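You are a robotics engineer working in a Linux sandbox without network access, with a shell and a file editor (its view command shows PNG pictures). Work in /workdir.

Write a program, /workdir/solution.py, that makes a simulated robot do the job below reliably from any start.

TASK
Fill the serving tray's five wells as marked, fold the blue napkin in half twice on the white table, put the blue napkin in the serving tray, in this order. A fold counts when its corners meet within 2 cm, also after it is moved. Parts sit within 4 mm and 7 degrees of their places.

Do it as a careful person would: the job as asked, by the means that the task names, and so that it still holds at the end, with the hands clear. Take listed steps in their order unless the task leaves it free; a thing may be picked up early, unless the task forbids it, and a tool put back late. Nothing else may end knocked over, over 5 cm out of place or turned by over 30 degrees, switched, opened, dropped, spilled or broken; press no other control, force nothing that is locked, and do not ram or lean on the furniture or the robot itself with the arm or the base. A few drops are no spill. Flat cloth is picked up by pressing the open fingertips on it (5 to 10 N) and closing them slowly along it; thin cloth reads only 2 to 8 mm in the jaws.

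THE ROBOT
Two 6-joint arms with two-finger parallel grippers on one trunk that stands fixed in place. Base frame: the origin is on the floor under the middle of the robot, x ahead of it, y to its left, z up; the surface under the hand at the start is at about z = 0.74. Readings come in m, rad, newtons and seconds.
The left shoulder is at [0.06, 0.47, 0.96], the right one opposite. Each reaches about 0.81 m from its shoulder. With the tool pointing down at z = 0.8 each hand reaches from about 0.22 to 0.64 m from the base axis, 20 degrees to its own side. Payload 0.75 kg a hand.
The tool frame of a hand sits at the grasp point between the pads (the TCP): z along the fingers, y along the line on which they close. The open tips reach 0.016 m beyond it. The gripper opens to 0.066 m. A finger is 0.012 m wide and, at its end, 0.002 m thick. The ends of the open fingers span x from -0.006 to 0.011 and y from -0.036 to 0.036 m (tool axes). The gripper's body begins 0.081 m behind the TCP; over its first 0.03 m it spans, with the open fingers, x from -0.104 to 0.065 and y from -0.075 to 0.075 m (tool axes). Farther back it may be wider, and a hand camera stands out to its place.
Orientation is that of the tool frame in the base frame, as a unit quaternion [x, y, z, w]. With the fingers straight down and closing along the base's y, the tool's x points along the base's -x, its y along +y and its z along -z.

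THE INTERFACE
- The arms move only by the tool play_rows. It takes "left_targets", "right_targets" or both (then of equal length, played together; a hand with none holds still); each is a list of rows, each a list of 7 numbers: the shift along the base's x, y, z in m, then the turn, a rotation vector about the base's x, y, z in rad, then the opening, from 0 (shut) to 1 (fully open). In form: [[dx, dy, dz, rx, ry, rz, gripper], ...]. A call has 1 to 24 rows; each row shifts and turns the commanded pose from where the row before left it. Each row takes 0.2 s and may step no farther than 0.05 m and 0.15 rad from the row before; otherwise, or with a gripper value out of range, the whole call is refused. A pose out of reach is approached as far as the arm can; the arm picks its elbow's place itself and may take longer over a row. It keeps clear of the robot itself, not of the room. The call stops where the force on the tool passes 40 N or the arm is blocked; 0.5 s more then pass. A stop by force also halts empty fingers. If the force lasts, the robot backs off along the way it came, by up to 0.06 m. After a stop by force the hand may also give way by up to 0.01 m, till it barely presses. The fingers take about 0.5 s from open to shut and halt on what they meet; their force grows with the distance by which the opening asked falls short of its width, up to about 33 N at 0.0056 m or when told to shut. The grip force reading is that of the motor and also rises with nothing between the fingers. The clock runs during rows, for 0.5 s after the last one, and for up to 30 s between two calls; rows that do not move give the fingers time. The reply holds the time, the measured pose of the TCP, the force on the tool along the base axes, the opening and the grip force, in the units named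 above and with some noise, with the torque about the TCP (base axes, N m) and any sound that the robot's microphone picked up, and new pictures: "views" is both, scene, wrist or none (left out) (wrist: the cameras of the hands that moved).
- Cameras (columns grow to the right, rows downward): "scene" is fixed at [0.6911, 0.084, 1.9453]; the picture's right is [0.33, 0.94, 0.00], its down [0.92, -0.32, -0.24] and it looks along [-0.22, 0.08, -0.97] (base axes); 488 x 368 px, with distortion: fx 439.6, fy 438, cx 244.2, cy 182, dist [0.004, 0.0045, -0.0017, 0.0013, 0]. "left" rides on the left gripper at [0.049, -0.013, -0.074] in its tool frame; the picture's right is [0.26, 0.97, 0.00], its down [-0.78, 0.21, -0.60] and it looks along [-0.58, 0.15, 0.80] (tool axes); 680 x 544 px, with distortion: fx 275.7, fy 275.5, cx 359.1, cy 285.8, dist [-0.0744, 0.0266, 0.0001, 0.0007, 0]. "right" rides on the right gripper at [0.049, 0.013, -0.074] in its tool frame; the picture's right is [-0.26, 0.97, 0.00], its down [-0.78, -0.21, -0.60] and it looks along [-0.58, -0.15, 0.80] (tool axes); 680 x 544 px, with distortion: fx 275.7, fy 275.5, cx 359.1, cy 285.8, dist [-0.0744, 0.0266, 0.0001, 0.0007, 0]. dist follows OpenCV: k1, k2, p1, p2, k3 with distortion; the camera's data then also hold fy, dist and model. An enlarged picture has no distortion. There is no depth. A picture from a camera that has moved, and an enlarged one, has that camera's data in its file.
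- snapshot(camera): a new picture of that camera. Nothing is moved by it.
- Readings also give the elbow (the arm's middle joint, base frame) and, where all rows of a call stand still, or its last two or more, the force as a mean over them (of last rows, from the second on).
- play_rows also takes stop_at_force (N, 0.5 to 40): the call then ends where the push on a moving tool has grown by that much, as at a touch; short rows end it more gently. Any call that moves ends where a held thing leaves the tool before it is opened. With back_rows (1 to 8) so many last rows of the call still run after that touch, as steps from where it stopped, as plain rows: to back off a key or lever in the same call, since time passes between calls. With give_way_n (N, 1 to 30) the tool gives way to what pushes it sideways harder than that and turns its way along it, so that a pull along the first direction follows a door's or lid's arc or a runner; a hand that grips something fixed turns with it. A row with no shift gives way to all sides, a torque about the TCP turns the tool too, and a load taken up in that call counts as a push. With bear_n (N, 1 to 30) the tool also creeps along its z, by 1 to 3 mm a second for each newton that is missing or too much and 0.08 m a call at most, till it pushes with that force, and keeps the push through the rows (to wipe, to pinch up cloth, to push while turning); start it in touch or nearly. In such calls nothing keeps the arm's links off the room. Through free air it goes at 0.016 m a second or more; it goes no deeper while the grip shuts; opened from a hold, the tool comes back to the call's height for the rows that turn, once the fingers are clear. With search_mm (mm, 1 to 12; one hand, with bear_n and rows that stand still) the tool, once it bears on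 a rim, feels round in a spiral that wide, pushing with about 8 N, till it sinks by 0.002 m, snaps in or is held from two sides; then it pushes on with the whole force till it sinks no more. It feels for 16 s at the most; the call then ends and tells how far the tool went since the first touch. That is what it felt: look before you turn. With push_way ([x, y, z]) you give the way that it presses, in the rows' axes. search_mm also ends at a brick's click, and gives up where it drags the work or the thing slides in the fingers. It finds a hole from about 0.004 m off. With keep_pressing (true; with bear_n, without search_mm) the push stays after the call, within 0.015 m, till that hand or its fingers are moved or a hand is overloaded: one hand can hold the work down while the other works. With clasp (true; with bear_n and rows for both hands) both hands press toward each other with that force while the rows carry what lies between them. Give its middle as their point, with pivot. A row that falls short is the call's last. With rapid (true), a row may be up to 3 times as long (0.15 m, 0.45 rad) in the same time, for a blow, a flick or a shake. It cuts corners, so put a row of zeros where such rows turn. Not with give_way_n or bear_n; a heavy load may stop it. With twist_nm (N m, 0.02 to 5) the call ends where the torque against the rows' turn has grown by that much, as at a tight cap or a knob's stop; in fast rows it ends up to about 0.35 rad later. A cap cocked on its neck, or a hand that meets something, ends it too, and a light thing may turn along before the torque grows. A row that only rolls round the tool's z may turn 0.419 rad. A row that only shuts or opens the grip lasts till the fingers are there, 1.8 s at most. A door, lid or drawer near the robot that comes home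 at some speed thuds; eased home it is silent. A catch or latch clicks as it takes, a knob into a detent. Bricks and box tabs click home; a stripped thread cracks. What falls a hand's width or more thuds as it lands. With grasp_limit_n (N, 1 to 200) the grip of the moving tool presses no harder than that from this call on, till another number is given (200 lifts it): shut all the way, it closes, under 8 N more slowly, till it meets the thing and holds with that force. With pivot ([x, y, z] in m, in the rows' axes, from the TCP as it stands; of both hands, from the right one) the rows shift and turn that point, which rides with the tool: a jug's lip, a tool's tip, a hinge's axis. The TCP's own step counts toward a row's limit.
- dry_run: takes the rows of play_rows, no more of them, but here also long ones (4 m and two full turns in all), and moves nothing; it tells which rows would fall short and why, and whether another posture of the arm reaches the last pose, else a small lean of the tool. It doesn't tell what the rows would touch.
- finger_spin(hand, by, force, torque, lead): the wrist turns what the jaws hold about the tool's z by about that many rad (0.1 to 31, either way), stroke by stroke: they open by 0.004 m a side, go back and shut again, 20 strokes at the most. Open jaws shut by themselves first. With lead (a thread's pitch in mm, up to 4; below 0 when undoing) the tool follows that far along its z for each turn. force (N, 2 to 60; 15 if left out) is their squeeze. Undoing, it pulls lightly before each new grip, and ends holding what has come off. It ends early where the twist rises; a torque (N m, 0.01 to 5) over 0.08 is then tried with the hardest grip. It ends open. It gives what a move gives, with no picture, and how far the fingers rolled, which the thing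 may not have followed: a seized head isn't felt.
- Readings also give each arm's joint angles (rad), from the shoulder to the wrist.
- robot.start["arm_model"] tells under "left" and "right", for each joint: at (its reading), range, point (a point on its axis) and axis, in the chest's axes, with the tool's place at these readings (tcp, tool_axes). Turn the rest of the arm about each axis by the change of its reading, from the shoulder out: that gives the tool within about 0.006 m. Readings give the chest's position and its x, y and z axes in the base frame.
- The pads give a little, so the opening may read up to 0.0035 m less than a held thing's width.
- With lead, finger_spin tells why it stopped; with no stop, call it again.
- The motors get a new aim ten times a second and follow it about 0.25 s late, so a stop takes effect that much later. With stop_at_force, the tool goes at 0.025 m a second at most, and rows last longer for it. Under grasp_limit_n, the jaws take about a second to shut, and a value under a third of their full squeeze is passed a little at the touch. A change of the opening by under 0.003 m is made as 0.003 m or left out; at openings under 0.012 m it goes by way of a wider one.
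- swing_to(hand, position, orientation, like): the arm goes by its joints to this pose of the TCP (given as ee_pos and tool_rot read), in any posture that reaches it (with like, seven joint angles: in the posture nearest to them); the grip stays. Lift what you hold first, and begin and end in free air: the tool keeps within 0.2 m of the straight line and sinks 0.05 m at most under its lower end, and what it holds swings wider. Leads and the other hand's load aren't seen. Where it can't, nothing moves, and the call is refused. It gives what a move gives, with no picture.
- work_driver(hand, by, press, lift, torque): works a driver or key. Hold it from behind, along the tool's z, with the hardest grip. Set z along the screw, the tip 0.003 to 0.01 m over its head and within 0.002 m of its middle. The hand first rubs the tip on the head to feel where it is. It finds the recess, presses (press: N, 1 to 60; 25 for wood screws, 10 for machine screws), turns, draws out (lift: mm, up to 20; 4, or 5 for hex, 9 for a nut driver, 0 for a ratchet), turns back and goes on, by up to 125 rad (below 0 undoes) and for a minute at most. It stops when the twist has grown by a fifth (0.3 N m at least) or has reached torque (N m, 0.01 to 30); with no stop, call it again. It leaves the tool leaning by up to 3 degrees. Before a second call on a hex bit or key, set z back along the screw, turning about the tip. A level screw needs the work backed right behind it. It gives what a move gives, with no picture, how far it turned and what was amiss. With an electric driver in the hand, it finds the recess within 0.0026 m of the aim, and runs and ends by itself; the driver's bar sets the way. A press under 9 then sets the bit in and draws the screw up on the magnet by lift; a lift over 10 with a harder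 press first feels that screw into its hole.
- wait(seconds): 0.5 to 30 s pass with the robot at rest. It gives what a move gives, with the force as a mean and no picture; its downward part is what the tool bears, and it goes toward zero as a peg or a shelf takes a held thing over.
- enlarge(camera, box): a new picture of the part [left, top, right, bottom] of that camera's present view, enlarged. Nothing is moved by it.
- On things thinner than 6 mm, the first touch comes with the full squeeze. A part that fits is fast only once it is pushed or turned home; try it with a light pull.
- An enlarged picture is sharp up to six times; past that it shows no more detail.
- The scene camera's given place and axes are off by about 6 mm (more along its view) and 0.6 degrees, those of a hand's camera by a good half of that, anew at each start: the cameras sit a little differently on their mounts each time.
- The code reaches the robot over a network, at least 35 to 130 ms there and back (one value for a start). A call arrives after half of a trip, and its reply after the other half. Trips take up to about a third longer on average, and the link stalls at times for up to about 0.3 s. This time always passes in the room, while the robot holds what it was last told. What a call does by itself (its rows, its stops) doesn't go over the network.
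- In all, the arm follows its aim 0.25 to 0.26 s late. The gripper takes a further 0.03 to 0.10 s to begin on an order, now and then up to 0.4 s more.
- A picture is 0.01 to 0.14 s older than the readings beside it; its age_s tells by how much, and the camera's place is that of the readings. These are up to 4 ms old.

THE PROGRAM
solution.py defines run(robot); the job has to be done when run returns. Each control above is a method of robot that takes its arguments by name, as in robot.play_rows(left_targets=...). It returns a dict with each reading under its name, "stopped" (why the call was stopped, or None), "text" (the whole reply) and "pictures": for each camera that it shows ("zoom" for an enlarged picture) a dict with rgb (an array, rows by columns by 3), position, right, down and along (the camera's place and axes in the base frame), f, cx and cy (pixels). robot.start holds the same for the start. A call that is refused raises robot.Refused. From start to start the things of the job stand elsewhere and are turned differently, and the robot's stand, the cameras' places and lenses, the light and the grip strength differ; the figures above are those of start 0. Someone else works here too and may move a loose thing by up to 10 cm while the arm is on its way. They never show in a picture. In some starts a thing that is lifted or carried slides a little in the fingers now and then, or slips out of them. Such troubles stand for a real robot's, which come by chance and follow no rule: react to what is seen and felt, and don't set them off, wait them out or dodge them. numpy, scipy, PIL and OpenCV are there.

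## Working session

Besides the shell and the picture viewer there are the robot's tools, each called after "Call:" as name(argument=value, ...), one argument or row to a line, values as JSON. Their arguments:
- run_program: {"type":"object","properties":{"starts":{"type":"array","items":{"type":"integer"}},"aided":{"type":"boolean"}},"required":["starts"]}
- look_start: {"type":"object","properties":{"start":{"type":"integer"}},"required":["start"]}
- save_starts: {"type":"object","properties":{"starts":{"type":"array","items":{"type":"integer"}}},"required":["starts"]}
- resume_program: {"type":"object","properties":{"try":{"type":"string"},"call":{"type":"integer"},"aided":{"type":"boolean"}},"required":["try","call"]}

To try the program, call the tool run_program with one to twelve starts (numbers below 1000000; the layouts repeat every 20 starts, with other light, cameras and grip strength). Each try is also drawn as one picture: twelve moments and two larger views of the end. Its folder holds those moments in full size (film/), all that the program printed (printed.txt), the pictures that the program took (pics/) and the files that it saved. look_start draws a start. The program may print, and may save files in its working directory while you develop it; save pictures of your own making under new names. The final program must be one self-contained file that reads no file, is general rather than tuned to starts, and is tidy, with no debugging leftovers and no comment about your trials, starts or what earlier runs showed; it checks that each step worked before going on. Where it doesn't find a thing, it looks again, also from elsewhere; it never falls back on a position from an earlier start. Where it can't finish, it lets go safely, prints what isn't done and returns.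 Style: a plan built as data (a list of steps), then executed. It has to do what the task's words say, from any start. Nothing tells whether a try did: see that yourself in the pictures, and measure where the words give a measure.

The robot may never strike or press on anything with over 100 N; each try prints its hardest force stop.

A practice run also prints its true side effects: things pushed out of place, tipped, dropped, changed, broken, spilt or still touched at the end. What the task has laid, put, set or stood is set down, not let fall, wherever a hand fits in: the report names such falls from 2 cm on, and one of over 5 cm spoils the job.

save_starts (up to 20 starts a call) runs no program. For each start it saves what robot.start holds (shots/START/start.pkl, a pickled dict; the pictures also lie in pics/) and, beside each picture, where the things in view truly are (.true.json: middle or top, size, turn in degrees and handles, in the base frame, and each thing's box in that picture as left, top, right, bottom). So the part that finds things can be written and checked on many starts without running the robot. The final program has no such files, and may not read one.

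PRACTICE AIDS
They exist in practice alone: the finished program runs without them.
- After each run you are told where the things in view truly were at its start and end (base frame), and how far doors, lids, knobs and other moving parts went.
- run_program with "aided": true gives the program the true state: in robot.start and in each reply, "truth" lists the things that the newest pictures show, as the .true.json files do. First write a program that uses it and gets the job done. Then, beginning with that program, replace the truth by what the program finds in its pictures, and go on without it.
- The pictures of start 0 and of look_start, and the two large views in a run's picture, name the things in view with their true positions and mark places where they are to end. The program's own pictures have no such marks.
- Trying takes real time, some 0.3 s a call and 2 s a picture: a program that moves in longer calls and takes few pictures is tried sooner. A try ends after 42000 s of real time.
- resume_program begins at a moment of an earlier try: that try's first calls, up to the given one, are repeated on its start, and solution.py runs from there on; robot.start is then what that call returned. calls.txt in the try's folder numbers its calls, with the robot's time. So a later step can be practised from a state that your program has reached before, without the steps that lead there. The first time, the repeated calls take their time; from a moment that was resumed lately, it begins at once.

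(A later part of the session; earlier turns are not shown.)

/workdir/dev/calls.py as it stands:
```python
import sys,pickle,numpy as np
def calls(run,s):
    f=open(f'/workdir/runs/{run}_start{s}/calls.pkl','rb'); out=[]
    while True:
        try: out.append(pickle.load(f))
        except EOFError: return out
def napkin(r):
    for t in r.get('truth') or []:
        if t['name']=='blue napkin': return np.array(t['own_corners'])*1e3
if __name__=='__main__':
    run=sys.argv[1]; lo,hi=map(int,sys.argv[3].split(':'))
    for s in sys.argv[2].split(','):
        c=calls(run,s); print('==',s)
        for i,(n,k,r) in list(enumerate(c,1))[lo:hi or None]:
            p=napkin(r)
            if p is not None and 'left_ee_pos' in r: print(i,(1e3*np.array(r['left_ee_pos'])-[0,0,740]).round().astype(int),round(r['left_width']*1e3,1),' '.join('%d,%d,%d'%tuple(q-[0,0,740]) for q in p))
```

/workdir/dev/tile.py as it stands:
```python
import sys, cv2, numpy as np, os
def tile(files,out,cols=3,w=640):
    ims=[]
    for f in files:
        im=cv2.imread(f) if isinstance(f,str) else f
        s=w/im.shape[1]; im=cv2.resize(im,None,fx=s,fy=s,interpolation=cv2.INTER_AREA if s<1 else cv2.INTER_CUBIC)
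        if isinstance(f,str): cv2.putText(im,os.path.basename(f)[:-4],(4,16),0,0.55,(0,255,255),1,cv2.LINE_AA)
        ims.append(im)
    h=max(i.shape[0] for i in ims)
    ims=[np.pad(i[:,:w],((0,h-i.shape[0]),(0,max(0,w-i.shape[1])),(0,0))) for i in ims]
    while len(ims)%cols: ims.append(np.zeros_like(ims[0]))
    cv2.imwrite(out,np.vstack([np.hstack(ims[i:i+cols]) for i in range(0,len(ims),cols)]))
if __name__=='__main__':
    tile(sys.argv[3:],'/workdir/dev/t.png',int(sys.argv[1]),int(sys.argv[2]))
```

```bash
cd /workdir && cat src/e_fill.py
```

```text
# ---------------------------------------------------------------- filling the wells

DOWN = [0, 0, -1]
YAWS = np.radians(np.arange(0, 360, 12))
PAD = np.array([0.0025, 0.0, 0.0])
CRUISE_Z = TABLE_Z + 0.138
WELL_AIMS = ((0, 0), (0.001, -0.001), (0, 0), (-0.001, 0.001))
PARKS = {"left": ([0.24, 0.56, 1.0], [0.12, 0.70, 1.0]), "right": ([0.24, -0.50, 1.0], [0.12, -0.66, 1.0])}
FURNITURE = np.array([[[-0.3, -0.7, 0.0], [0.19, 0.7, 0.84]], [[0.0, -1.0, 0.0], [1.2, 1.0, TABLE_Z]]])
HAND_BOXES = np.array([[[-0.026, -0.076, -0.098], [0.026, 0.076, -0.068]], [[-0.106, -0.023, -0.135], [-0.03, 0.023, -0.092]],
                       [[0.02, -0.03, -0.088], [0.066, 0.03, -0.062]], [[-0.03, -0.03, -0.23], [0.03, 0.03, -0.098]]])
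HAND_POINTS = np.concatenate([grid(*np.linspace(low, high, 5).T) for low, high in HAND_BOXES])


class Cramped(Trouble):
    """There is no room for the hand at a part."""


def finger_points(opening):
    """Points on the fingers and in the space that they close on, in the tool's frame."""
    return np.array([(x, share * (opening / 2 + 0.003 + 0.34 * back), TIP[2] - back) for back in np.arange(0, 0.085, 0.007)
                     for x in np.linspace(-0.002 - 0.35 * back, 0.009 + 0.2 * back, 3) for share in np.linspace(-1, 1, 5)])


def hand_points(opening):
    """Points on the hand, in the tool's frame."""
    return np.r_[HAND_POINTS, finger_points(opening)]


def cruising(arm, tool):
    """This pose, raised if need be till the hand clears all that stands on the table."""
    return arm.leaning(raised(tool, max(0.0, CRUISE_Z - tool[2, 3])), spare=0.008)


def parked(arm, place):
    return pose(PARKS[arm.name][place], pointing_down(-0.3 * arm.hand))


def park(body, arms, place=0):
    """Takes the hands out of the scene camera's way."""
    body.travel({arm: [cruising(arm, arm.tool), parked(arm, place)] for arm in arms})


def unwind(body, arm):
    """If the forearm is rolled far round, raises the hand with its wrist as it is and swings it to its parking place."""
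    if abs(arm.angles[3]) > 1.4:
        angles, tip = arm.angles_for(arm.aim), apply(arm.aim, TIP)
        body.play({arm: arm.wrist_way(angles, angles[3:], np.linspace(tip, [*tip[:2], CRUISE_Z + 0.04], 6))})
        body.swing(arm, arm.reading_for(parked(arm, 0), 1), 1)


def stand_down(body):
    """Sets down what the hands hold, lets go, and takes them away."""
    holders = {arm: 0.0 for arm in body.arms.values() if arm.opening == 0 and arm.width > THINNEST_HOLD}
    for _ in range(3 if holders else 0):
        body.grip(holders, rows=24, bear_n=2, push_way=DOWN)
    for arm in holders:
        body.grip({arm: min(FULL_OPENING, arm.width + 0.02)}, rows=4)
        body.move({arm: raised(arm.tool, 0.1)}, step=0.02)


class Tray:
    """Where the tray stands and where the top of each part is; the parts' frames are kept in the tray's frame."""

    def __init__(self):
        self.frame, self.tops, self.seated, self.mistakes = np.eye(4), {}, set(), []

    def top(self, part):
        return self.frame @ self.tops[part]

    def seat(self, part):
        """Where the part's top is when it stands in its well."""
        return self.frame @ pose([part.well_x, WELL_Y, WELL_FLOOR + part.height])

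    def is_seated(self, view, part):
        top, match = refine_top(view, part, self.seat(part), np.eye(6)[:2], 0.006)
        note("seated?", part.name, round(match, 2), 1e3 * gap(self.seat(part), top)[:2])
        least, farthest = (FAINT_MATCH, 0.0055) if part in self.seated else (FAIR_MATCH, 0.004)
        return match > least and np.linalg.norm(gap(self.seat(part), top)[:2]) < farthest

    def put(self, part, top):
        self.tops[part] = inverse(self.frame) @ top

    def survey(self, body):
        """Finds the tray and its parts from above, with the arms parked elsewhere if something is missing."""
        for place in range(2):
            park(body, body.arms.values(), place)
            rough = spot_tray(body.scene_view())
            view = body.scene_view(apply(rough, np.c_[CORNER_SIGNS * (TRAY_HALF + 0.04), np.zeros(4)]))
            found = fit_tray(view, rough)
            if found is None:
                continue
            self.frame, shift = found
            body.scene_shift += shift
            view.camera[:3, 3] += shift
            tops = {part: self.seat(part) for part in PARTS if self.is_seated(view, part)}
            self.seated = set(tops)
            for part in PARTS:
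                top = None if part in tops else spot_part(view, part, self.frame, tops, self.mistakes)
                if top is not None:
                    tops[part] = top
            self.tops = {part: inverse(self.frame) @ top for part, top in tops.items()}
            if len(tops) == len(PARTS):
                break
        if not self.tops:
            raise Trouble("the tray and its parts are not in sight")
        return view

    def look(self, body, arm, loose=0.001):
        """The hand camera's picture, placed by the tray's edges in it; None if they are not where they should be."""
        view = body.hand_view(arm)
        for part in self.tops:
            ends = [apply(self.top(part), part.radius * ring(12) - UP * depth) for depth in (0, part.height)]
            cv2.fillConvexPoly(view.hidden, cv2.convexHull(view.project(np.concatenate(ends)).astype(np.int32)), 1)
        for slide in (loose, 0.004):
            moved = arm.take_bearings(view, lambda eye: tray_edges(apply(inverse(self.frame), eye)).moved(self.frame), slide)
            if moved is not None:
                self.frame = moved @ self.frame
                return body.hand_view(arm)
        return None

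    def clearance(self, points, apart=None):
        """How near these points come to the tray and the parts other than apart."""
        local = apply(inverse(self.frame), points)
        distances = [box_distance(local, TRAY_BOXES)]
        for part, top in self.tops.items():
            if part != apart:
                x, y, z = apply(inverse(top), local).T
                beyond = np.c_[np.hypot(x, y) - part.radius, z, -z - part.height]
                distances.append(np.linalg.norm(np.maximum(beyond, 0), axis=1).min())
        return min(distances)


def get_bearings(body, tray):
    """Finds the tray and the parts, learns how the left hand truly lies, and tells the two shakers apart."""
    arm, views = body.left, [tray.survey(body)]
    for turned, aside in ((-0.7, 0.03), (0.7, -0.03), (0.0, 0.06), (-1.4, -0.06)):
        middle = tray.frame[:3, 3] + UP * 0.165
        yaw = arm.bearing(middle) + turned
        over = arm.leaning(pose(middle + aside * np.cross(UP, level(arm.bearing(middle))), pointing_down(yaw)), spare=0.03)
        body.travel({arm: over}, {arm: FULL_OPENING}, views="wrist")
        views += filter(None, [tray.look(body, arm)])
        if len(views) > 2:
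            break
    if len(views) < 2:
        raise Trouble("the left hand's camera does not find the tray")
    loose = [part for part in (PEPPER, SALT) if part in tray.tops and part not in tray.seated]
    lights = sorted((side_light(views, part, tray.top(part)), index) for index, part in enumerate(loose))
    note("shakers", lights)
    if len(loose) == 2:
        tray.tops[PEPPER], tray.tops[SALT] = [tray.tops[loose[index]] for _, index in lights]
    elif loose and not tray.seated & {PEPPER, SALT}:
        tray.tops[SALT if lights[0][0] > 0.24 else PEPPER] = tray.tops.pop(loose[0])


def holding(part, top, axes):
    """The tool's pose when it holds the part whose top is there."""
    return pose(top[:3, 3] - UP * part.depth - axes[:3, :3] @ PAD, axes)


def wide_opening(part):
    return min(FULL_OPENING, 2 * part.radius + 0.022)


def unease(arm, tray, part, tool, opening):
    """What speaks against this pose of the hand at the part: little room and a stretched arm; infinite if it can't be."""
    if arm.span(tool) > LONGEST_SPAN - 0.012:
        return np.inf
    fingers = np.maximum(apply(tool, finger_points(opening)), [-np.inf, -np.inf, TABLE_Z + FLOOR_TOP + 0.014])
    points = np.r_[apply(tool, HAND_POINTS), fingers]
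    room = min(tray.clearance(points, part), box_distance(points, FURNITURE))
    if room < 0.002 or not arm.reaches(tool):
        return np.inf
    return 0.008 / min(room, 0.014) + 12 * max(0.0, arm.span(tool) - 0.54)


def repeats(tool, tried):
    """How many of the tried poses are like this one."""
    return sum(np.linalg.norm(gap(tool, other)) < 0.3 for other in tried)


def choose_grips(arm, tray, part, tried):
    """The tool's axes for taking the part and for seating it: equally leant, in reach, clear, and with a good view.

    Those like the tried ones are shunned.
    """
    landmarks = apply(tray.frame, tray_edges(UP).points)

    def options(top, lean, opening):
        for yaw in YAWS:
            tool = holding(part, top, pointing_down(yaw, lean))
            cost = unease(arm, tray, part, tool, opening)
            if cost < np.inf:
                x, y, z = apply(inverse(tool @ arm.mount), landmarks).T
                in_view = (abs(x) < 1.1 * z) & (abs(y + 0.6 * z) < 0.4 * z)
                yield cost + 20 / (in_view.sum() + 8) + 0.4 * repeats(tool, tried), arm.angles_for(tool)[5], tool

    choices = []
    for lean in np.radians([0, 8, -8, 16, -16, 22, -22, 28, -28, 33, -33, 38, -38, 43, -43]):
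        if choices and min(choice[0] for choice in choices) < 1.4 + 1.5 * abs(lean):
            break
        if part.holes and lean < -0.3:
            continue
        places = list(options(tray.seat(part), lean, 2 * part.radius + 0.008))
        for cost, roll, pick in options(tray.top(part), lean, wide_opening(part)) if places else ():
            choices += [(cost + more + 1.5 * abs(lean) + 0.2 * abs(end - roll) + 0.05 * abs(roll - arm.angles[5]), pick, place)
                        for more, end, place in places if abs(end - roll) < 2.2]
    if not choices:
        raise Cramped(f"there is no room to hold the {part.name}")
    cost, pick, place = min(choices, key=lambda choice: choice[0])
    note("grips", part.name, round(cost, 2), "lean", np.degrees(np.arccos(min(1, -pick[2, 2]))).round(), np.sign(pick[2, 0]), np.degrees([arm.angles_for(t)[5] for t in (pick, place)]), "room", round(1e3 * tray.clearance(apply(pick, hand_points(wide_opening(part))), part)), round(1e3 * tray.clearance(apply(place, hand_points(2 * part.radius + 0.008)), part)))
    return pick, place


def take_part(body, tray, part, axes):
    """Grips the part where it stands; returns the frame of its top in the tool's frame, or None if that failed."""
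    arm = body.left

    def over(height):
        return raised(holding(part, tray.top(part), axes), height + part.depth + TIP[2])

    def sight(*searches):
        view, top = tray.look(body, arm) or body.hand_view(arm), tray.top(part)
        for match, reach in searches if shows_top(view, part, top) else ():
            top, score = refine_top(view, part, top, np.eye(6)[:2], reach, match)
            note("sighted", part.name, round(score, 2), 1e3 * gap(tray.top(part), top)[:2], 1e3 * gap(holding(part, top, axes), arm.tool)[:3])
            if score < LEAST_MATCH:
                tray.mistakes.append(tray.tops[part])
                return False
        tray.put(part, top)
        return True

    body.travel({arm: [cruising(arm, arm.tool), cruising(arm, over(0.02)), over(0.02)]}, {arm: wide_opening(part)}, views="wrist")
    if not sight((top_match, 0.015)):
        return None
    if np.linalg.norm(gap(arm.tool, over(0.02))[:2]) > 0.006:
        body.travel({arm: over(0.016)})
    body.ease(arm, PAD, apply(over(0.005), PAD), 0.012, views="wrist")
    if not sight((top_match, 0.005), (close_match, 0.003)):
        return None
    goal = apply(tray.top(part), -UP * part.depth)
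    if not body.ease(arm, PAD, goal, 0.012) and apply(arm.tool, PAD)[2] < goal[2] + 0.005:
        body.grip({arm: 0.0}, rows=3, views="wrist")
        if abs(arm.width - 2 * part.radius + 0.001) < 0.005 and sight((close_match, 0.005)):
            held = inverse(arm.tool) @ tray.top(part); note("off centre", part.name, shows_top(body.hand_view(arm), part, tray.top(part)), 1e3 * apply(held, -UP * part.depth))
            return held if shows_top(body.hand_view(arm), part, tray.top(part)) else pose(-Y * apply(held, -UP * part.depth)) @ held
        body.grip({arm: wide_opening(part)})
    body.move({arm: raised(arm.tool, 0.04)}, step=0.02)
    return None


def carry_way(arm, tray, part, held, goal, spare=0.012):
    """The lowest way to the goal on which the hand and the part in it clear the other things by spare."""
    foot = apply(held, np.concatenate([part.radius * ring(12) - UP * share * part.height for share in (0, 0.5, 1)]))
    points = np.r_[hand_points(arm.width), foot]
    for height in np.arange(goal[2, 3], goal[2, 3] + 0.09, 0.008):
        ends = [raised(tool, max(0.0, height - tool[2, 3])) for tool in (arm.tool, goal)]
        if min(tray.clearance(apply(tool, points), part) for tool in arm.way_between(*ends, 0.01)[:-1] or ends) > spare:
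            break
    return [*ends, goal]


def find_in_hand(view, part, top, across):
    """The frame of the held part's top, expected at top, with across the line on which the fingers close.

    None if the part has tilted or slid too far to be seated.
    """
    keep("hand", view, part, top, across)
    if not shows_top(view, part, top):
        return top
    ways = np.array([[*np.cross(across, UP), 0, 0, 0], [*UP, 0, 0, 0], [0, 0, 0, *(25 * across)]])
    slid, best = refine_top(view, part, top, ways if part.wall else np.eye(6)[:2], 0.008, close_match)
    same, step = close_match(view, part, top, np.zeros((1, 6)), 0.0008)[0], gap(top, slid)
    note("in hand", round(same, 2), round(best, 2), 1e3 * step)
    if same > max(LEAST_MATCH, 0.8 * best):
        return top
    slight = np.linalg.norm(step[3:]) < 0.06 if part.wall else np.linalg.norm(step[:2]) < 0.003
    return slid if slight and best > LEAST_MATCH else None


def seat_part(body, tray, part, held, axes):
    """Lowers the held part into its well and lets go; False, with the hand raised, if it slides or does not go in."""
    arm, depth = body.left, BLOCK_TOP - WELL_FLOOR

    def over_well():
        top = pose(tray.seat(part)[:3, 3] + UP * (depth + 0.018), axes[:3, :3] @ held[:3, :3])
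        return nudged(top, np.r_[0, 0, 0, np.cross(top[:3, 2], UP)]) @ inverse(held)

    def rim():
        return apply(tray.frame, [part.well_x, WELL_Y, BLOCK_TOP])

    def foot():
        """The place of the part's foot from the middle of the well's rim, by a look at both."""
        nonlocal held
        tray.put(part, arm.tool @ held)
        view = tray.look(body, arm) if arm.width > part.radius else None
        top = view and find_in_hand(view, part, arm.tool @ held, arm.tool[:3, 1])
        if top is None:
            raise Trouble(f"the {part.name} or the tray has moved")
        held = inverse(arm.tool) @ top
        note("foot", part.name, 1e3 * (apply(top, -UP * part.height) - rim()))
        return apply(top, -UP * part.height) - rim()

    def lower(height, aside=0.0):
        body.ease(arm, apply(held, -UP * part.height), rim() + UP * height + aside, 0.004, views="wrist")
        return foot() - aside

    def enters(ahead, across):
        """Lowers the foot at the well's middle, or a little beside it; False if it meets the rim."""
        aside = ahead * np.cross(arm.tool[:3, 1], UP) + across * arm.tool[:3, 1]
        for height in (0.006, 0.004, 0.003, 0.002):
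            if np.linalg.norm(lower(height, aside)[:2]) < 0.0008:
                break
        if lower(-0.005, aside)[2] > -0.0025:
            return False
        for _ in range(2):
            reached = lower(0.001 - depth, aside); note("reached", 1e3 * reached)
            if reached[2] < -0.0085:
                return np.linalg.norm(reached[:2]) < 0.003
        return False

    try:
        body.travel({arm: carry_way(arm, tray, part, held, over_well())}, step=0.03, views="wrist")
        if np.linalg.norm(foot()[:2]) > 0.006:
            body.travel({arm: over_well()})
        lower(0.011)
        if not any(enters(*aim) for aim in WELL_AIMS):
            raise Trouble(f"the {part.name} is caught on the rim")
    except Trouble as trouble:
        print(f"Trying again: {trouble}.")
        note("NOT SEATED", trouble)
        body.move({arm: raised(arm.tool, 0.03)}, step=0.015)
        return False
    body.grip({arm: 2 * part.radius + 0.008}, rows=2)
    body.travel({arm: raised(arm.aim_tool, 0.045)}, step=0.015, views="wrist")
    tray.put(part, tray.seat(part))
    return True


def free_spots(tray, part):
    """The few places on the bay's floor that are farthest from the rim and from the other parts."""
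    spots = apply(tray.frame, BAY_MIDDLE + grid(np.linspace(-0.09, 0.09, 5), np.linspace(-0.06, 0.06, 4), [0]))
    others = [tray.top(other)[:3, 3] for other in tray.tops if other != part]
    rooms = np.linalg.norm((spots[:, None] - np.reshape(others, (-1, 3)))[..., :2], axis=2).min(1, initial=0.1)
    return spots[rooms > min(0.08, 0.8 * rooms.max())]


def choose_place(arm, tray, part, start, held, goals):
    """Of the goals (costs and frames for the held part's top), the easiest from start: its cost and the tool's pose."""
    angles, best = arm.angles_for(start), (np.inf, None)
    tools = [(cost + 2 * np.linalg.norm(gap(start, top @ inverse(held)) * np.repeat([1, 0.1], 3)), top @ inverse(held))
             for cost, top in goals]
    for cost, tool in sorted(tools, key=lambda each: each[0]):
        if cost < best[0]:
            cost += unease(arm, tray, part, tool, FULL_OPENING)
        if cost < best[0]:
            best = min(best, (cost + 0.15 * np.linalg.norm(arm.angles_for(tool) - angles), tool), key=lambda each: each[0])
    return best


def set_down(body, tray, part, held, place):
    """Lowers the held part at the tool's pose place till it touches, lets go and backs off."""
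    arm = body.left
    with suppress(Trouble):
        body.travel({arm: carry_way(arm, tray, part, held, raised(place, 0.04), 0.03)}, step=0.03, views="wrist")
        tray.put(part, arm.tool @ held)
        tray.look(body, arm)
        body.travel({arm: raised(place, 0.012)}, step=0.015)
    if arm.width > part.radius:
        body.grip({arm: 0.0}, rows=8 if arm.tool[2, 3] < place[2, 3] + 0.02 else 24, bear_n=2, push_way=DOWN)
    body.grip({arm: min(FULL_OPENING, arm.width + 0.022)}, rows=4)
    body.move({arm: arm.leaning(raised(arm.tool @ pose(-0.035 * UP), 0.02))}, step=0.015, views="wrist")
    unwind(body, arm)


def put_back(body, tray, part, held):
    """Stands the held part on a free spot in the bay, where it rights itself if it has tilted in the fingers."""
    arm = body.left
    if tray.look(body, arm) is None:
        tray.survey(body)
    goals = [(0.0, standing(part, spot, yaw)) for spot in free_spots(tray, part) for yaw in YAWS]
    place = choose_place(arm, tray, part, arm.tool, held, goals)[1]
    if place is None:
        raise Trouble(f"there is no room to put the {part.name} down")
    set_down(body, tray, part, held, place)


def side_grips(arm, tray, part, top, leans, rolls=(0,), by_ends=False, tried=()):
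    """Ways to grip the lying part, easiest first: each a cost, the tool's pose, the held frame and the width to grip."""
    yaw, grips = heading(top[:3, 2]), []
    width, depth = (part.height, part.height / 2) if by_ends else (2 * part.radius, 0.3 * part.height)
    opening, ground = min(FULL_OPENING, width + 0.018), axis_points(part, top)[2, 2] - part.foot
    for lean, roll, side in grid(np.radians(leans), np.radians(rolls), [-1, 1]):
        axes = pointing_down(yaw + (side + 1 + by_ends) * np.pi / 2, side * lean)
        rolled = top @ pose(axes=turn(UP * roll))
        tool = rolled @ inverse(top) @ pose(apply(top, -depth * UP) - axes @ (TIP - 0.01 * UP), axes)
        tool = raised(tool, max(0.0, ground + 0.001 - apply(tool, finger_points(opening))[:, 2].min()))
        cost = unease(arm, tray, part, tool, opening) + 2 * abs(roll) + 0.5 * by_ends + 1.5 * repeats(tool, tried)
        grips += [(cost, tool, inverse(tool) @ rolled, width)] * bool(cost < np.inf)
    return sorted(grips, key=lambda grip: grip[0])


def choose_righting(arm, tray, part, tried):
    """A grip on the lying part and the tool's pose that stands it up, or else lays it where there is room for that."""
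    top, spots, slant = tray.top(part), free_spots(tray, part), 0.35 * np.arctan2(2 * part.foot, part.height)

    def ranked(grips, goals):
        options = [(choose_place(arm, tray, part, pick, held, goals), cost, pick, held, width) for cost, pick, held, width in grips]
        return [(cost + more, pick, held, width, place) for (more, place), cost, pick, held, width in options if more < np.inf]

    leans = np.array([26, 32, 38]) - 0.7 * np.degrees(np.arcsin(top[2, 2]))
    options = ranked(side_grips(arm, tray, part, top, leans, (0, -12, 12), tried=tried)[:6],
                     [(0.0, standing(part, spot, yaw, slant)) for spot in spots for yaw in YAWS])
    if not any(option[0] < 3.5 for option in options):
        leans = (0, -15, 15, -30, 30)
        grips = side_grips(arm, tray, part, top, leans, (0, -12, 12, -20, 20), tried=tried)[:2]
        grips += side_grips(arm, tray, part, top, leans, by_ends=True, tried=tried)[:2 * (part.height < 0.056)]
        frames = [lying(part, spot, arm.bearing(spot) + np.pi + turned) for spot in spots for turned in (0, -0.7, 0.7, -1.3, 1.3)]
        options += ranked(grips, [(1.5 + grip[0], frame) for frame in frames for grip in side_grips(arm, tray, part, frame, (32,))[:1]])
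    if not options:
        raise Cramped(f"the {part.name} has fallen over where the hand cannot take it")
    note("righting", [round(each[0], 2) for each in options])
    return min(options, key=lambda option: option[0])[1:]


def stand_up(body, tray, part, tried):
    """Takes the part that has fallen over and stands it in the bay, if need be by way of a better place to lie."""
    arm = body.left

    def sight(way, opening, refine, reach):
        body.travel({arm: [cruising(arm, arm.tool), cruising(arm, way), way]}, {arm: opening}, views="wrist")
        view = tray.look(body, arm) or body.hand_view(arm)
        top, match, _ = refine(view, part, tray.top(part), tray.frame, reach); note("lying sighted", round(match, 2), 1e3 * gap(tray.top(part), top)); keep("lying", view, part, tray.top(part))
        if match < FAIR_MATCH:
            tray.mistakes.append(tray.tops[part])
            raise Trouble(f"the {part.name} does not lie where it seemed to")
        tray.put(part, top)

    middle = axis_points(part, tray.top(part))[1]
    yaw = arm.bearing(middle) + wrap(2 * (heading(tray.top(part)[:3, 2]) - arm.bearing(middle)) + np.pi) / 2
    sight(cruising(arm, pose(middle, pointing_down(yaw))), FULL_OPENING, refine_either_way, 0.016)
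    for _ in range(3):
        pick, held, width, place = choose_righting(arm, tray, part, tried)
        note("pick lean", np.degrees(np.arccos(-pick[2, 2])).round(), ints(pick[:3, 3]), np.degrees(arm.angles_for(pick)[3:]).round(), "place lean", np.degrees(np.arccos(-place[2, 2])).round(), ints(place[:3, 3]), np.degrees(arm.angles_for(place)[3:]).round(), "width", width, "RELAY" * int(lies(place @ held)))
        opening, in_part = min(FULL_OPENING, width + 0.018), inverse(tray.top(part)) @ pick
        sight(raised(pick, 0.025 + 2 * part.radius), opening, refine_lying, 0.006)
        pick = tray.top(part) @ in_part
        if unease(arm, tray, part, pick, opening) < np.inf:
            break
    else:
        return
    tried.append(pick)
    body.travel({arm: raised(pick, 2 * part.radius)})
    if not body.move({arm: pick}, step=0.01, rest=1) and arm.tool[2, 3] < pick[2, 3] + 0.005:
        note("at pick", ints(gap(pick, arm.tool)[:3]))
        body.grip({arm: 0.0}, rows=3, views="wrist")
        if abs(arm.width - width + 0.001) < 0.006:
            return set_down(body, tray, part, held, place)
        body.grip({arm: opening})
    body.move({arm: raised(arm.tool, 0.06)}, step=0.02)
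    unwind(body, arm)


def rake(body, tray, part):
    """Presses the fingertips astride the lying part and draws it away from the tray's edges, into the open."""
    arm, top, opening = body.left, tray.top(part), max(0.014, 1.1 * part.radius)
    middle = axis_points(part, top)[1]
    inward = unit((apply(tray.frame, BAY_MIDDLE) - middle) * [1, 1, 0])
    shift = inward * (0.055 if ground_height(apply(inverse(tray.frame), axis_points(part, top)))[2] else -0.03)
    tools = [arm.leaning(tip_at(middle + UP * (part.radius + 0.012), pointing_down(heading(way * top[:3, 2]))), spare=0.02)
             for way in (1, -1)]
    tool = min(tools, key=lambda tool: unease(arm, tray, part, tool, opening) + 0.1 * abs(arm.angles_for(tool)[5]))
    body.travel({arm: [cruising(arm, arm.tool), cruising(arm, tool), raised(tool, 0.03)]}, {arm: opening}, views="wrist")
    tray.look(body, arm)
    body.travel({arm: tool})
    body.grip({arm: opening}, rows=14, bear_n=4, push_way=DOWN, views="wrist"); note("rake", ints(apply(arm.tool, TIP) - middle), ints(shift))
    body.play({arm: straight(arm.aim, pose(shift) @ arm.aim, 0.005)}, bear_n=4, push_way=DOWN, views="wrist")
    body.move({arm: raised(arm.tool, 0.06)}, step=0.02)


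def move_to_well(body, tray, part, tried):
    """One go at taking the standing part to its well; if it does not go in, it is stood in the bay again."""
    arm = body.left
    pick, place = choose_grips(arm, tray, part, tried)
    tried += [pick, place]
    held = take_part(body, tray, part, pick)
    if held is None:
        return
    if seat_part(body, tray, part, held, place):
        tray.seated.add(part)
        if not tray.is_seated(tray.look(body, arm) or body.hand_view(arm), part):
            tray.seated.remove(part)
    elif arm.width > part.radius:
        put_back(body, tray, part, held)


def make_room(body, tray, part, waiting):
    """Seats the nearest other part that is not waiting for this one; with none left, draws this one into the open."""
    others = set(tray.tops) - tray.seated - {part, *waiting}
    if others:
        nearest = min(others, key=lambda other: np.linalg.norm(gap(tray.top(part), tray.top(other))[:2]))
        with suppress(Cramped):
            fill_well(body, tray, nearest, (part, *waiting))
    elif lies(tray.top(part)):
        rake(body, tray, part)
    else:
        raise Cramped(f"there is no room to hold the {part.name}")


def fill_well(body, tray, part, waiting=()):
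    """Brings the part into its well; if it is not where it was seen, slides or is lost, it is sought and taken again."""
    tried = []
    for attempt in range(12):
        if attempt:
            get_bearings(body, tray)
        try:
            if part in tray.tops and lies(tray.top(part)):
                print(f"The {part.name} has fallen over.")
                stand_up(body, tray, part, tried)
            elif part in tray.tops and part not in tray.seated:
                move_to_well(body, tray, part, tried)
        except Cramped:
            make_room(body, tray, part, waiting)
        except Trouble as trouble:
            print(f"Trying again: {trouble}.")
            note("NOT SEATED", trouble)
            stand_down(body)
            unwind(body, body.left)
        if part in tray.seated:
            return
    raise Trouble(f"the {part.name} is not in its well")
```

```bash
cd /workdir && cat dev/t50.py dev/t75.py && cat dev/clean.py && cat dev/build.sh && cat dev/V.json
```

```text
import re,glob,sys
import numpy as np
rows=[]
for run in sys.argv[1:]:
  for d in sorted(glob.glob(f'/workdir/runs/{run}_start*'),key=lambda x:int(x.split('start')[-1])):
    try: t=open(d+'/log.txt').read()
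    except OSError: continue
    if 'NAPKIN hanging' not in t or 'SPREAD fold1' not in t: continue
    u=t[:t.index('NAPKIN hanging')]
    m=re.findall(r'NAPKIN closed (\[\[.*?\]\]).*d13 (.*)',u); w=re.findall(r'closed (left|right).*WIDTH (\S+)',u)
    c=np.array(eval(re.search(r'SPREAD fold1 \d+ (\[\[.*?\]\])',t).group(1)))
    dd=list(map(int,m[-1][1].split()))
    rows.append((min(dd[:2]),d[-11:],len(m),dd[:2],[x[1] for x in w[-2:]],(c[0]-c[3])[:2].tolist(),(c[1]-c[2])[:2].tolist(),re.findall(r'sides (\[.*?\])',t)[:1]))
print(len(rows),'retries',sum(r[2]>1 for r in rows))
rows.sort()
for r in rows[:10]+rows[len(rows)//2:][:2]+rows[-4:]: print(*r[1:])
a=np.array([r[5]+r[6] for r in rows]); print(np.percentile(a,[0,5,50,95,100],axis=0))
import sys,re; sys.path.insert(0,'dev')
from calls import *
for a in sys.argv[1:]:
    run,s=a.split(':'); C=calls(run,s); log=open(f'runs/{run}_start{s}/log.txt').read(); u=log[:log.index('NAPKIN closed')]
    n=int(re.findall(r'\n\[(\d+)\]',u)[-1]); n0=int(re.findall(r'\n\[(\d+)\]',u[:u.index('    pressed',u.rindex('truth map'))])[-1]); print('==',a); p0=None
    for i in range(n0-1,n+1):
        nm,k,r=C[i-1]; p=napkin(r)
        if p is None: continue
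        p0=p if p0 is None else p0
        print(i,len(k.get('left_targets',k.get('right_targets',[]))),'LR'[0]*('left_targets' in k)+'R'*('right_targets' in k),k.get('bear_n'),(p-p0)[:,:2].round().astype(int).tolist(),np.round(r['left_contact_force']),np.round(r['right_contact_force']),round(1e3*r['left_width'],1),round(1e3*r['right_width'],1))
    print('  ',' | '.join(l.strip() for l in u[u.rindex('truth map'):].split('\n') if 'pressed' in l or 'closed' in l))
"""Builds the clean solution.py from src/ without the development aids."""
import re, glob, sys, json, runpy
DEV = r'(?:note|say|trace|nap|state|spread|map_truth|keep)\(|hands\(body\)'
V = json.load(open("dev/V.json"))
out = []
for path in sorted(glob.glob("src/[a-y]_*.py")):
    for line in open(path).read().split("\n")[:-1]:
        text = line.strip()
        if re.match(rf'(?:for [^:]*: |if [^:]*: )?(?:{DEV})', text) or text.endswith("#D"): continue
        out.append(re.sub(rf'; (?:{DEV}).*$', '', line))
text = "\n".join(out) + "\n"
text = re.sub(r'V\["(\w+)"\]', lambda m: repr(V[m.group(1)]), text)
text = text.replace("except Trouble as t:", "except Trouble:")
target = sys.argv[1] if len(sys.argv) > 1 else "solution.py"
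open(target, "w").write(text)
m = runpy.run_path(target); assert "run" in m
print("clean", len(out), "lines; longest", max(map(len, out)), "; left over:", re.findall(rf'\b(?:{DEV})', text))
#!/bin/bash
cd /workdir; cat src/[a-y]_*.py src/z_dev.py "$@" > solution.py; python3 -m py_compile solution.py && python3 -c "
import runpy; m=runpy.run_path('solution.py'); assert 'run' in m and 'trial' in m; print('built')"
{}
```

```bash
cd /workdir && cat dev/pic2.py && cat dev/job.py && ls runs | tail -15 && df -h . | tail -1
```

```text
"""usage: pic2.py COLS WIDTH run:starts:kind:call,call ... (pictures by my call number, nearest at or after)"""
import sys, glob, os, cv2, numpy as np; sys.path.insert(0,'/workdir/dev')
from tile import tile
from calls import calls
def files(run,s,kind):
    d=f'/workdir/runs/{run}_start{s}/pics/'
    ids=sorted({int(os.path.basename(x).split('_')[0]) for x in glob.glob(d+'*.png')})[1:]
    withpics=[i for i,(n,k,r) in enumerate(calls(run,s),1) if n in('snapshot','enlarge') or k.get('views') not in (None,'none')]
    if len(ids)!=len(withpics): print('count mismatch',len(ids),len(withpics))
    return {c:f for c,i in zip(withpics,ids) for f in [f'{d}{i:03d}_{kind}.png'] if os.path.exists(f)}
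if __name__=='__main__':
    ims=[]
    for a in sys.argv[3:]:
        run,starts,kind,idx=a.split(':')
        for s in starts.split(','):
            fs=files(run,s,kind)
            for i in map(int,idx.split(',')):
                c=min(x for x in fs if x>=i) if i>=0 else sorted(fs)[i]
                im=cv2.LUT(cv2.imread(fs[c]),((np.arange(256)/255)**0.8*255).astype('uint8')); cv2.putText(im,f's{s} {c} {kind}',(4,24),0,0.8*im.shape[1]/680,(0,255,255),2,cv2.LINE_AA); ims.append(im)
    tile(ims,'/workdir/dev/t.png',int(sys.argv[1]),int(sys.argv[2]))
"""queues jobs: job.py RUN STEP_INDEX 'starts' do 'V json' ['V json' ...]; prints try and call for each"""
import sys, json, glob, os, time
run, step, starts, do = sys.argv[1:5]; os.makedirs('/workdir/dev/jobs', exist_ok=True)
for s in starts.split(','):
    cks = sorted(int(f.split('ck_')[1][:-4]) for f in glob.glob(f'/workdir/runs/{run}_start{s}/ck_*'))
    call = cks[int(step)]
    for v in sys.argv[5:]:
        job = {"run": run, "call": call, "V": json.loads(v)}
        if do.isdigit(): job["until"] = int(do)
        elif do != '-': job["do"] = do
        json.dump(job, open(f'/workdir/dev/jobs/{s}_{time.time():.4f}.json', 'w')); time.sleep(0.001)
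    print(f'{run}_start{s}', call, 'x', len(sys.argv[5:]))
053_start78
053_start81
053_start83
054_start120
054_start122
054_start123
054_start125
054_start127
054_start130
054_start131
054_start133
054_start134
054_start136
054_start147
054_start154
/dev/vda        252G   15G   67G  19% /
```

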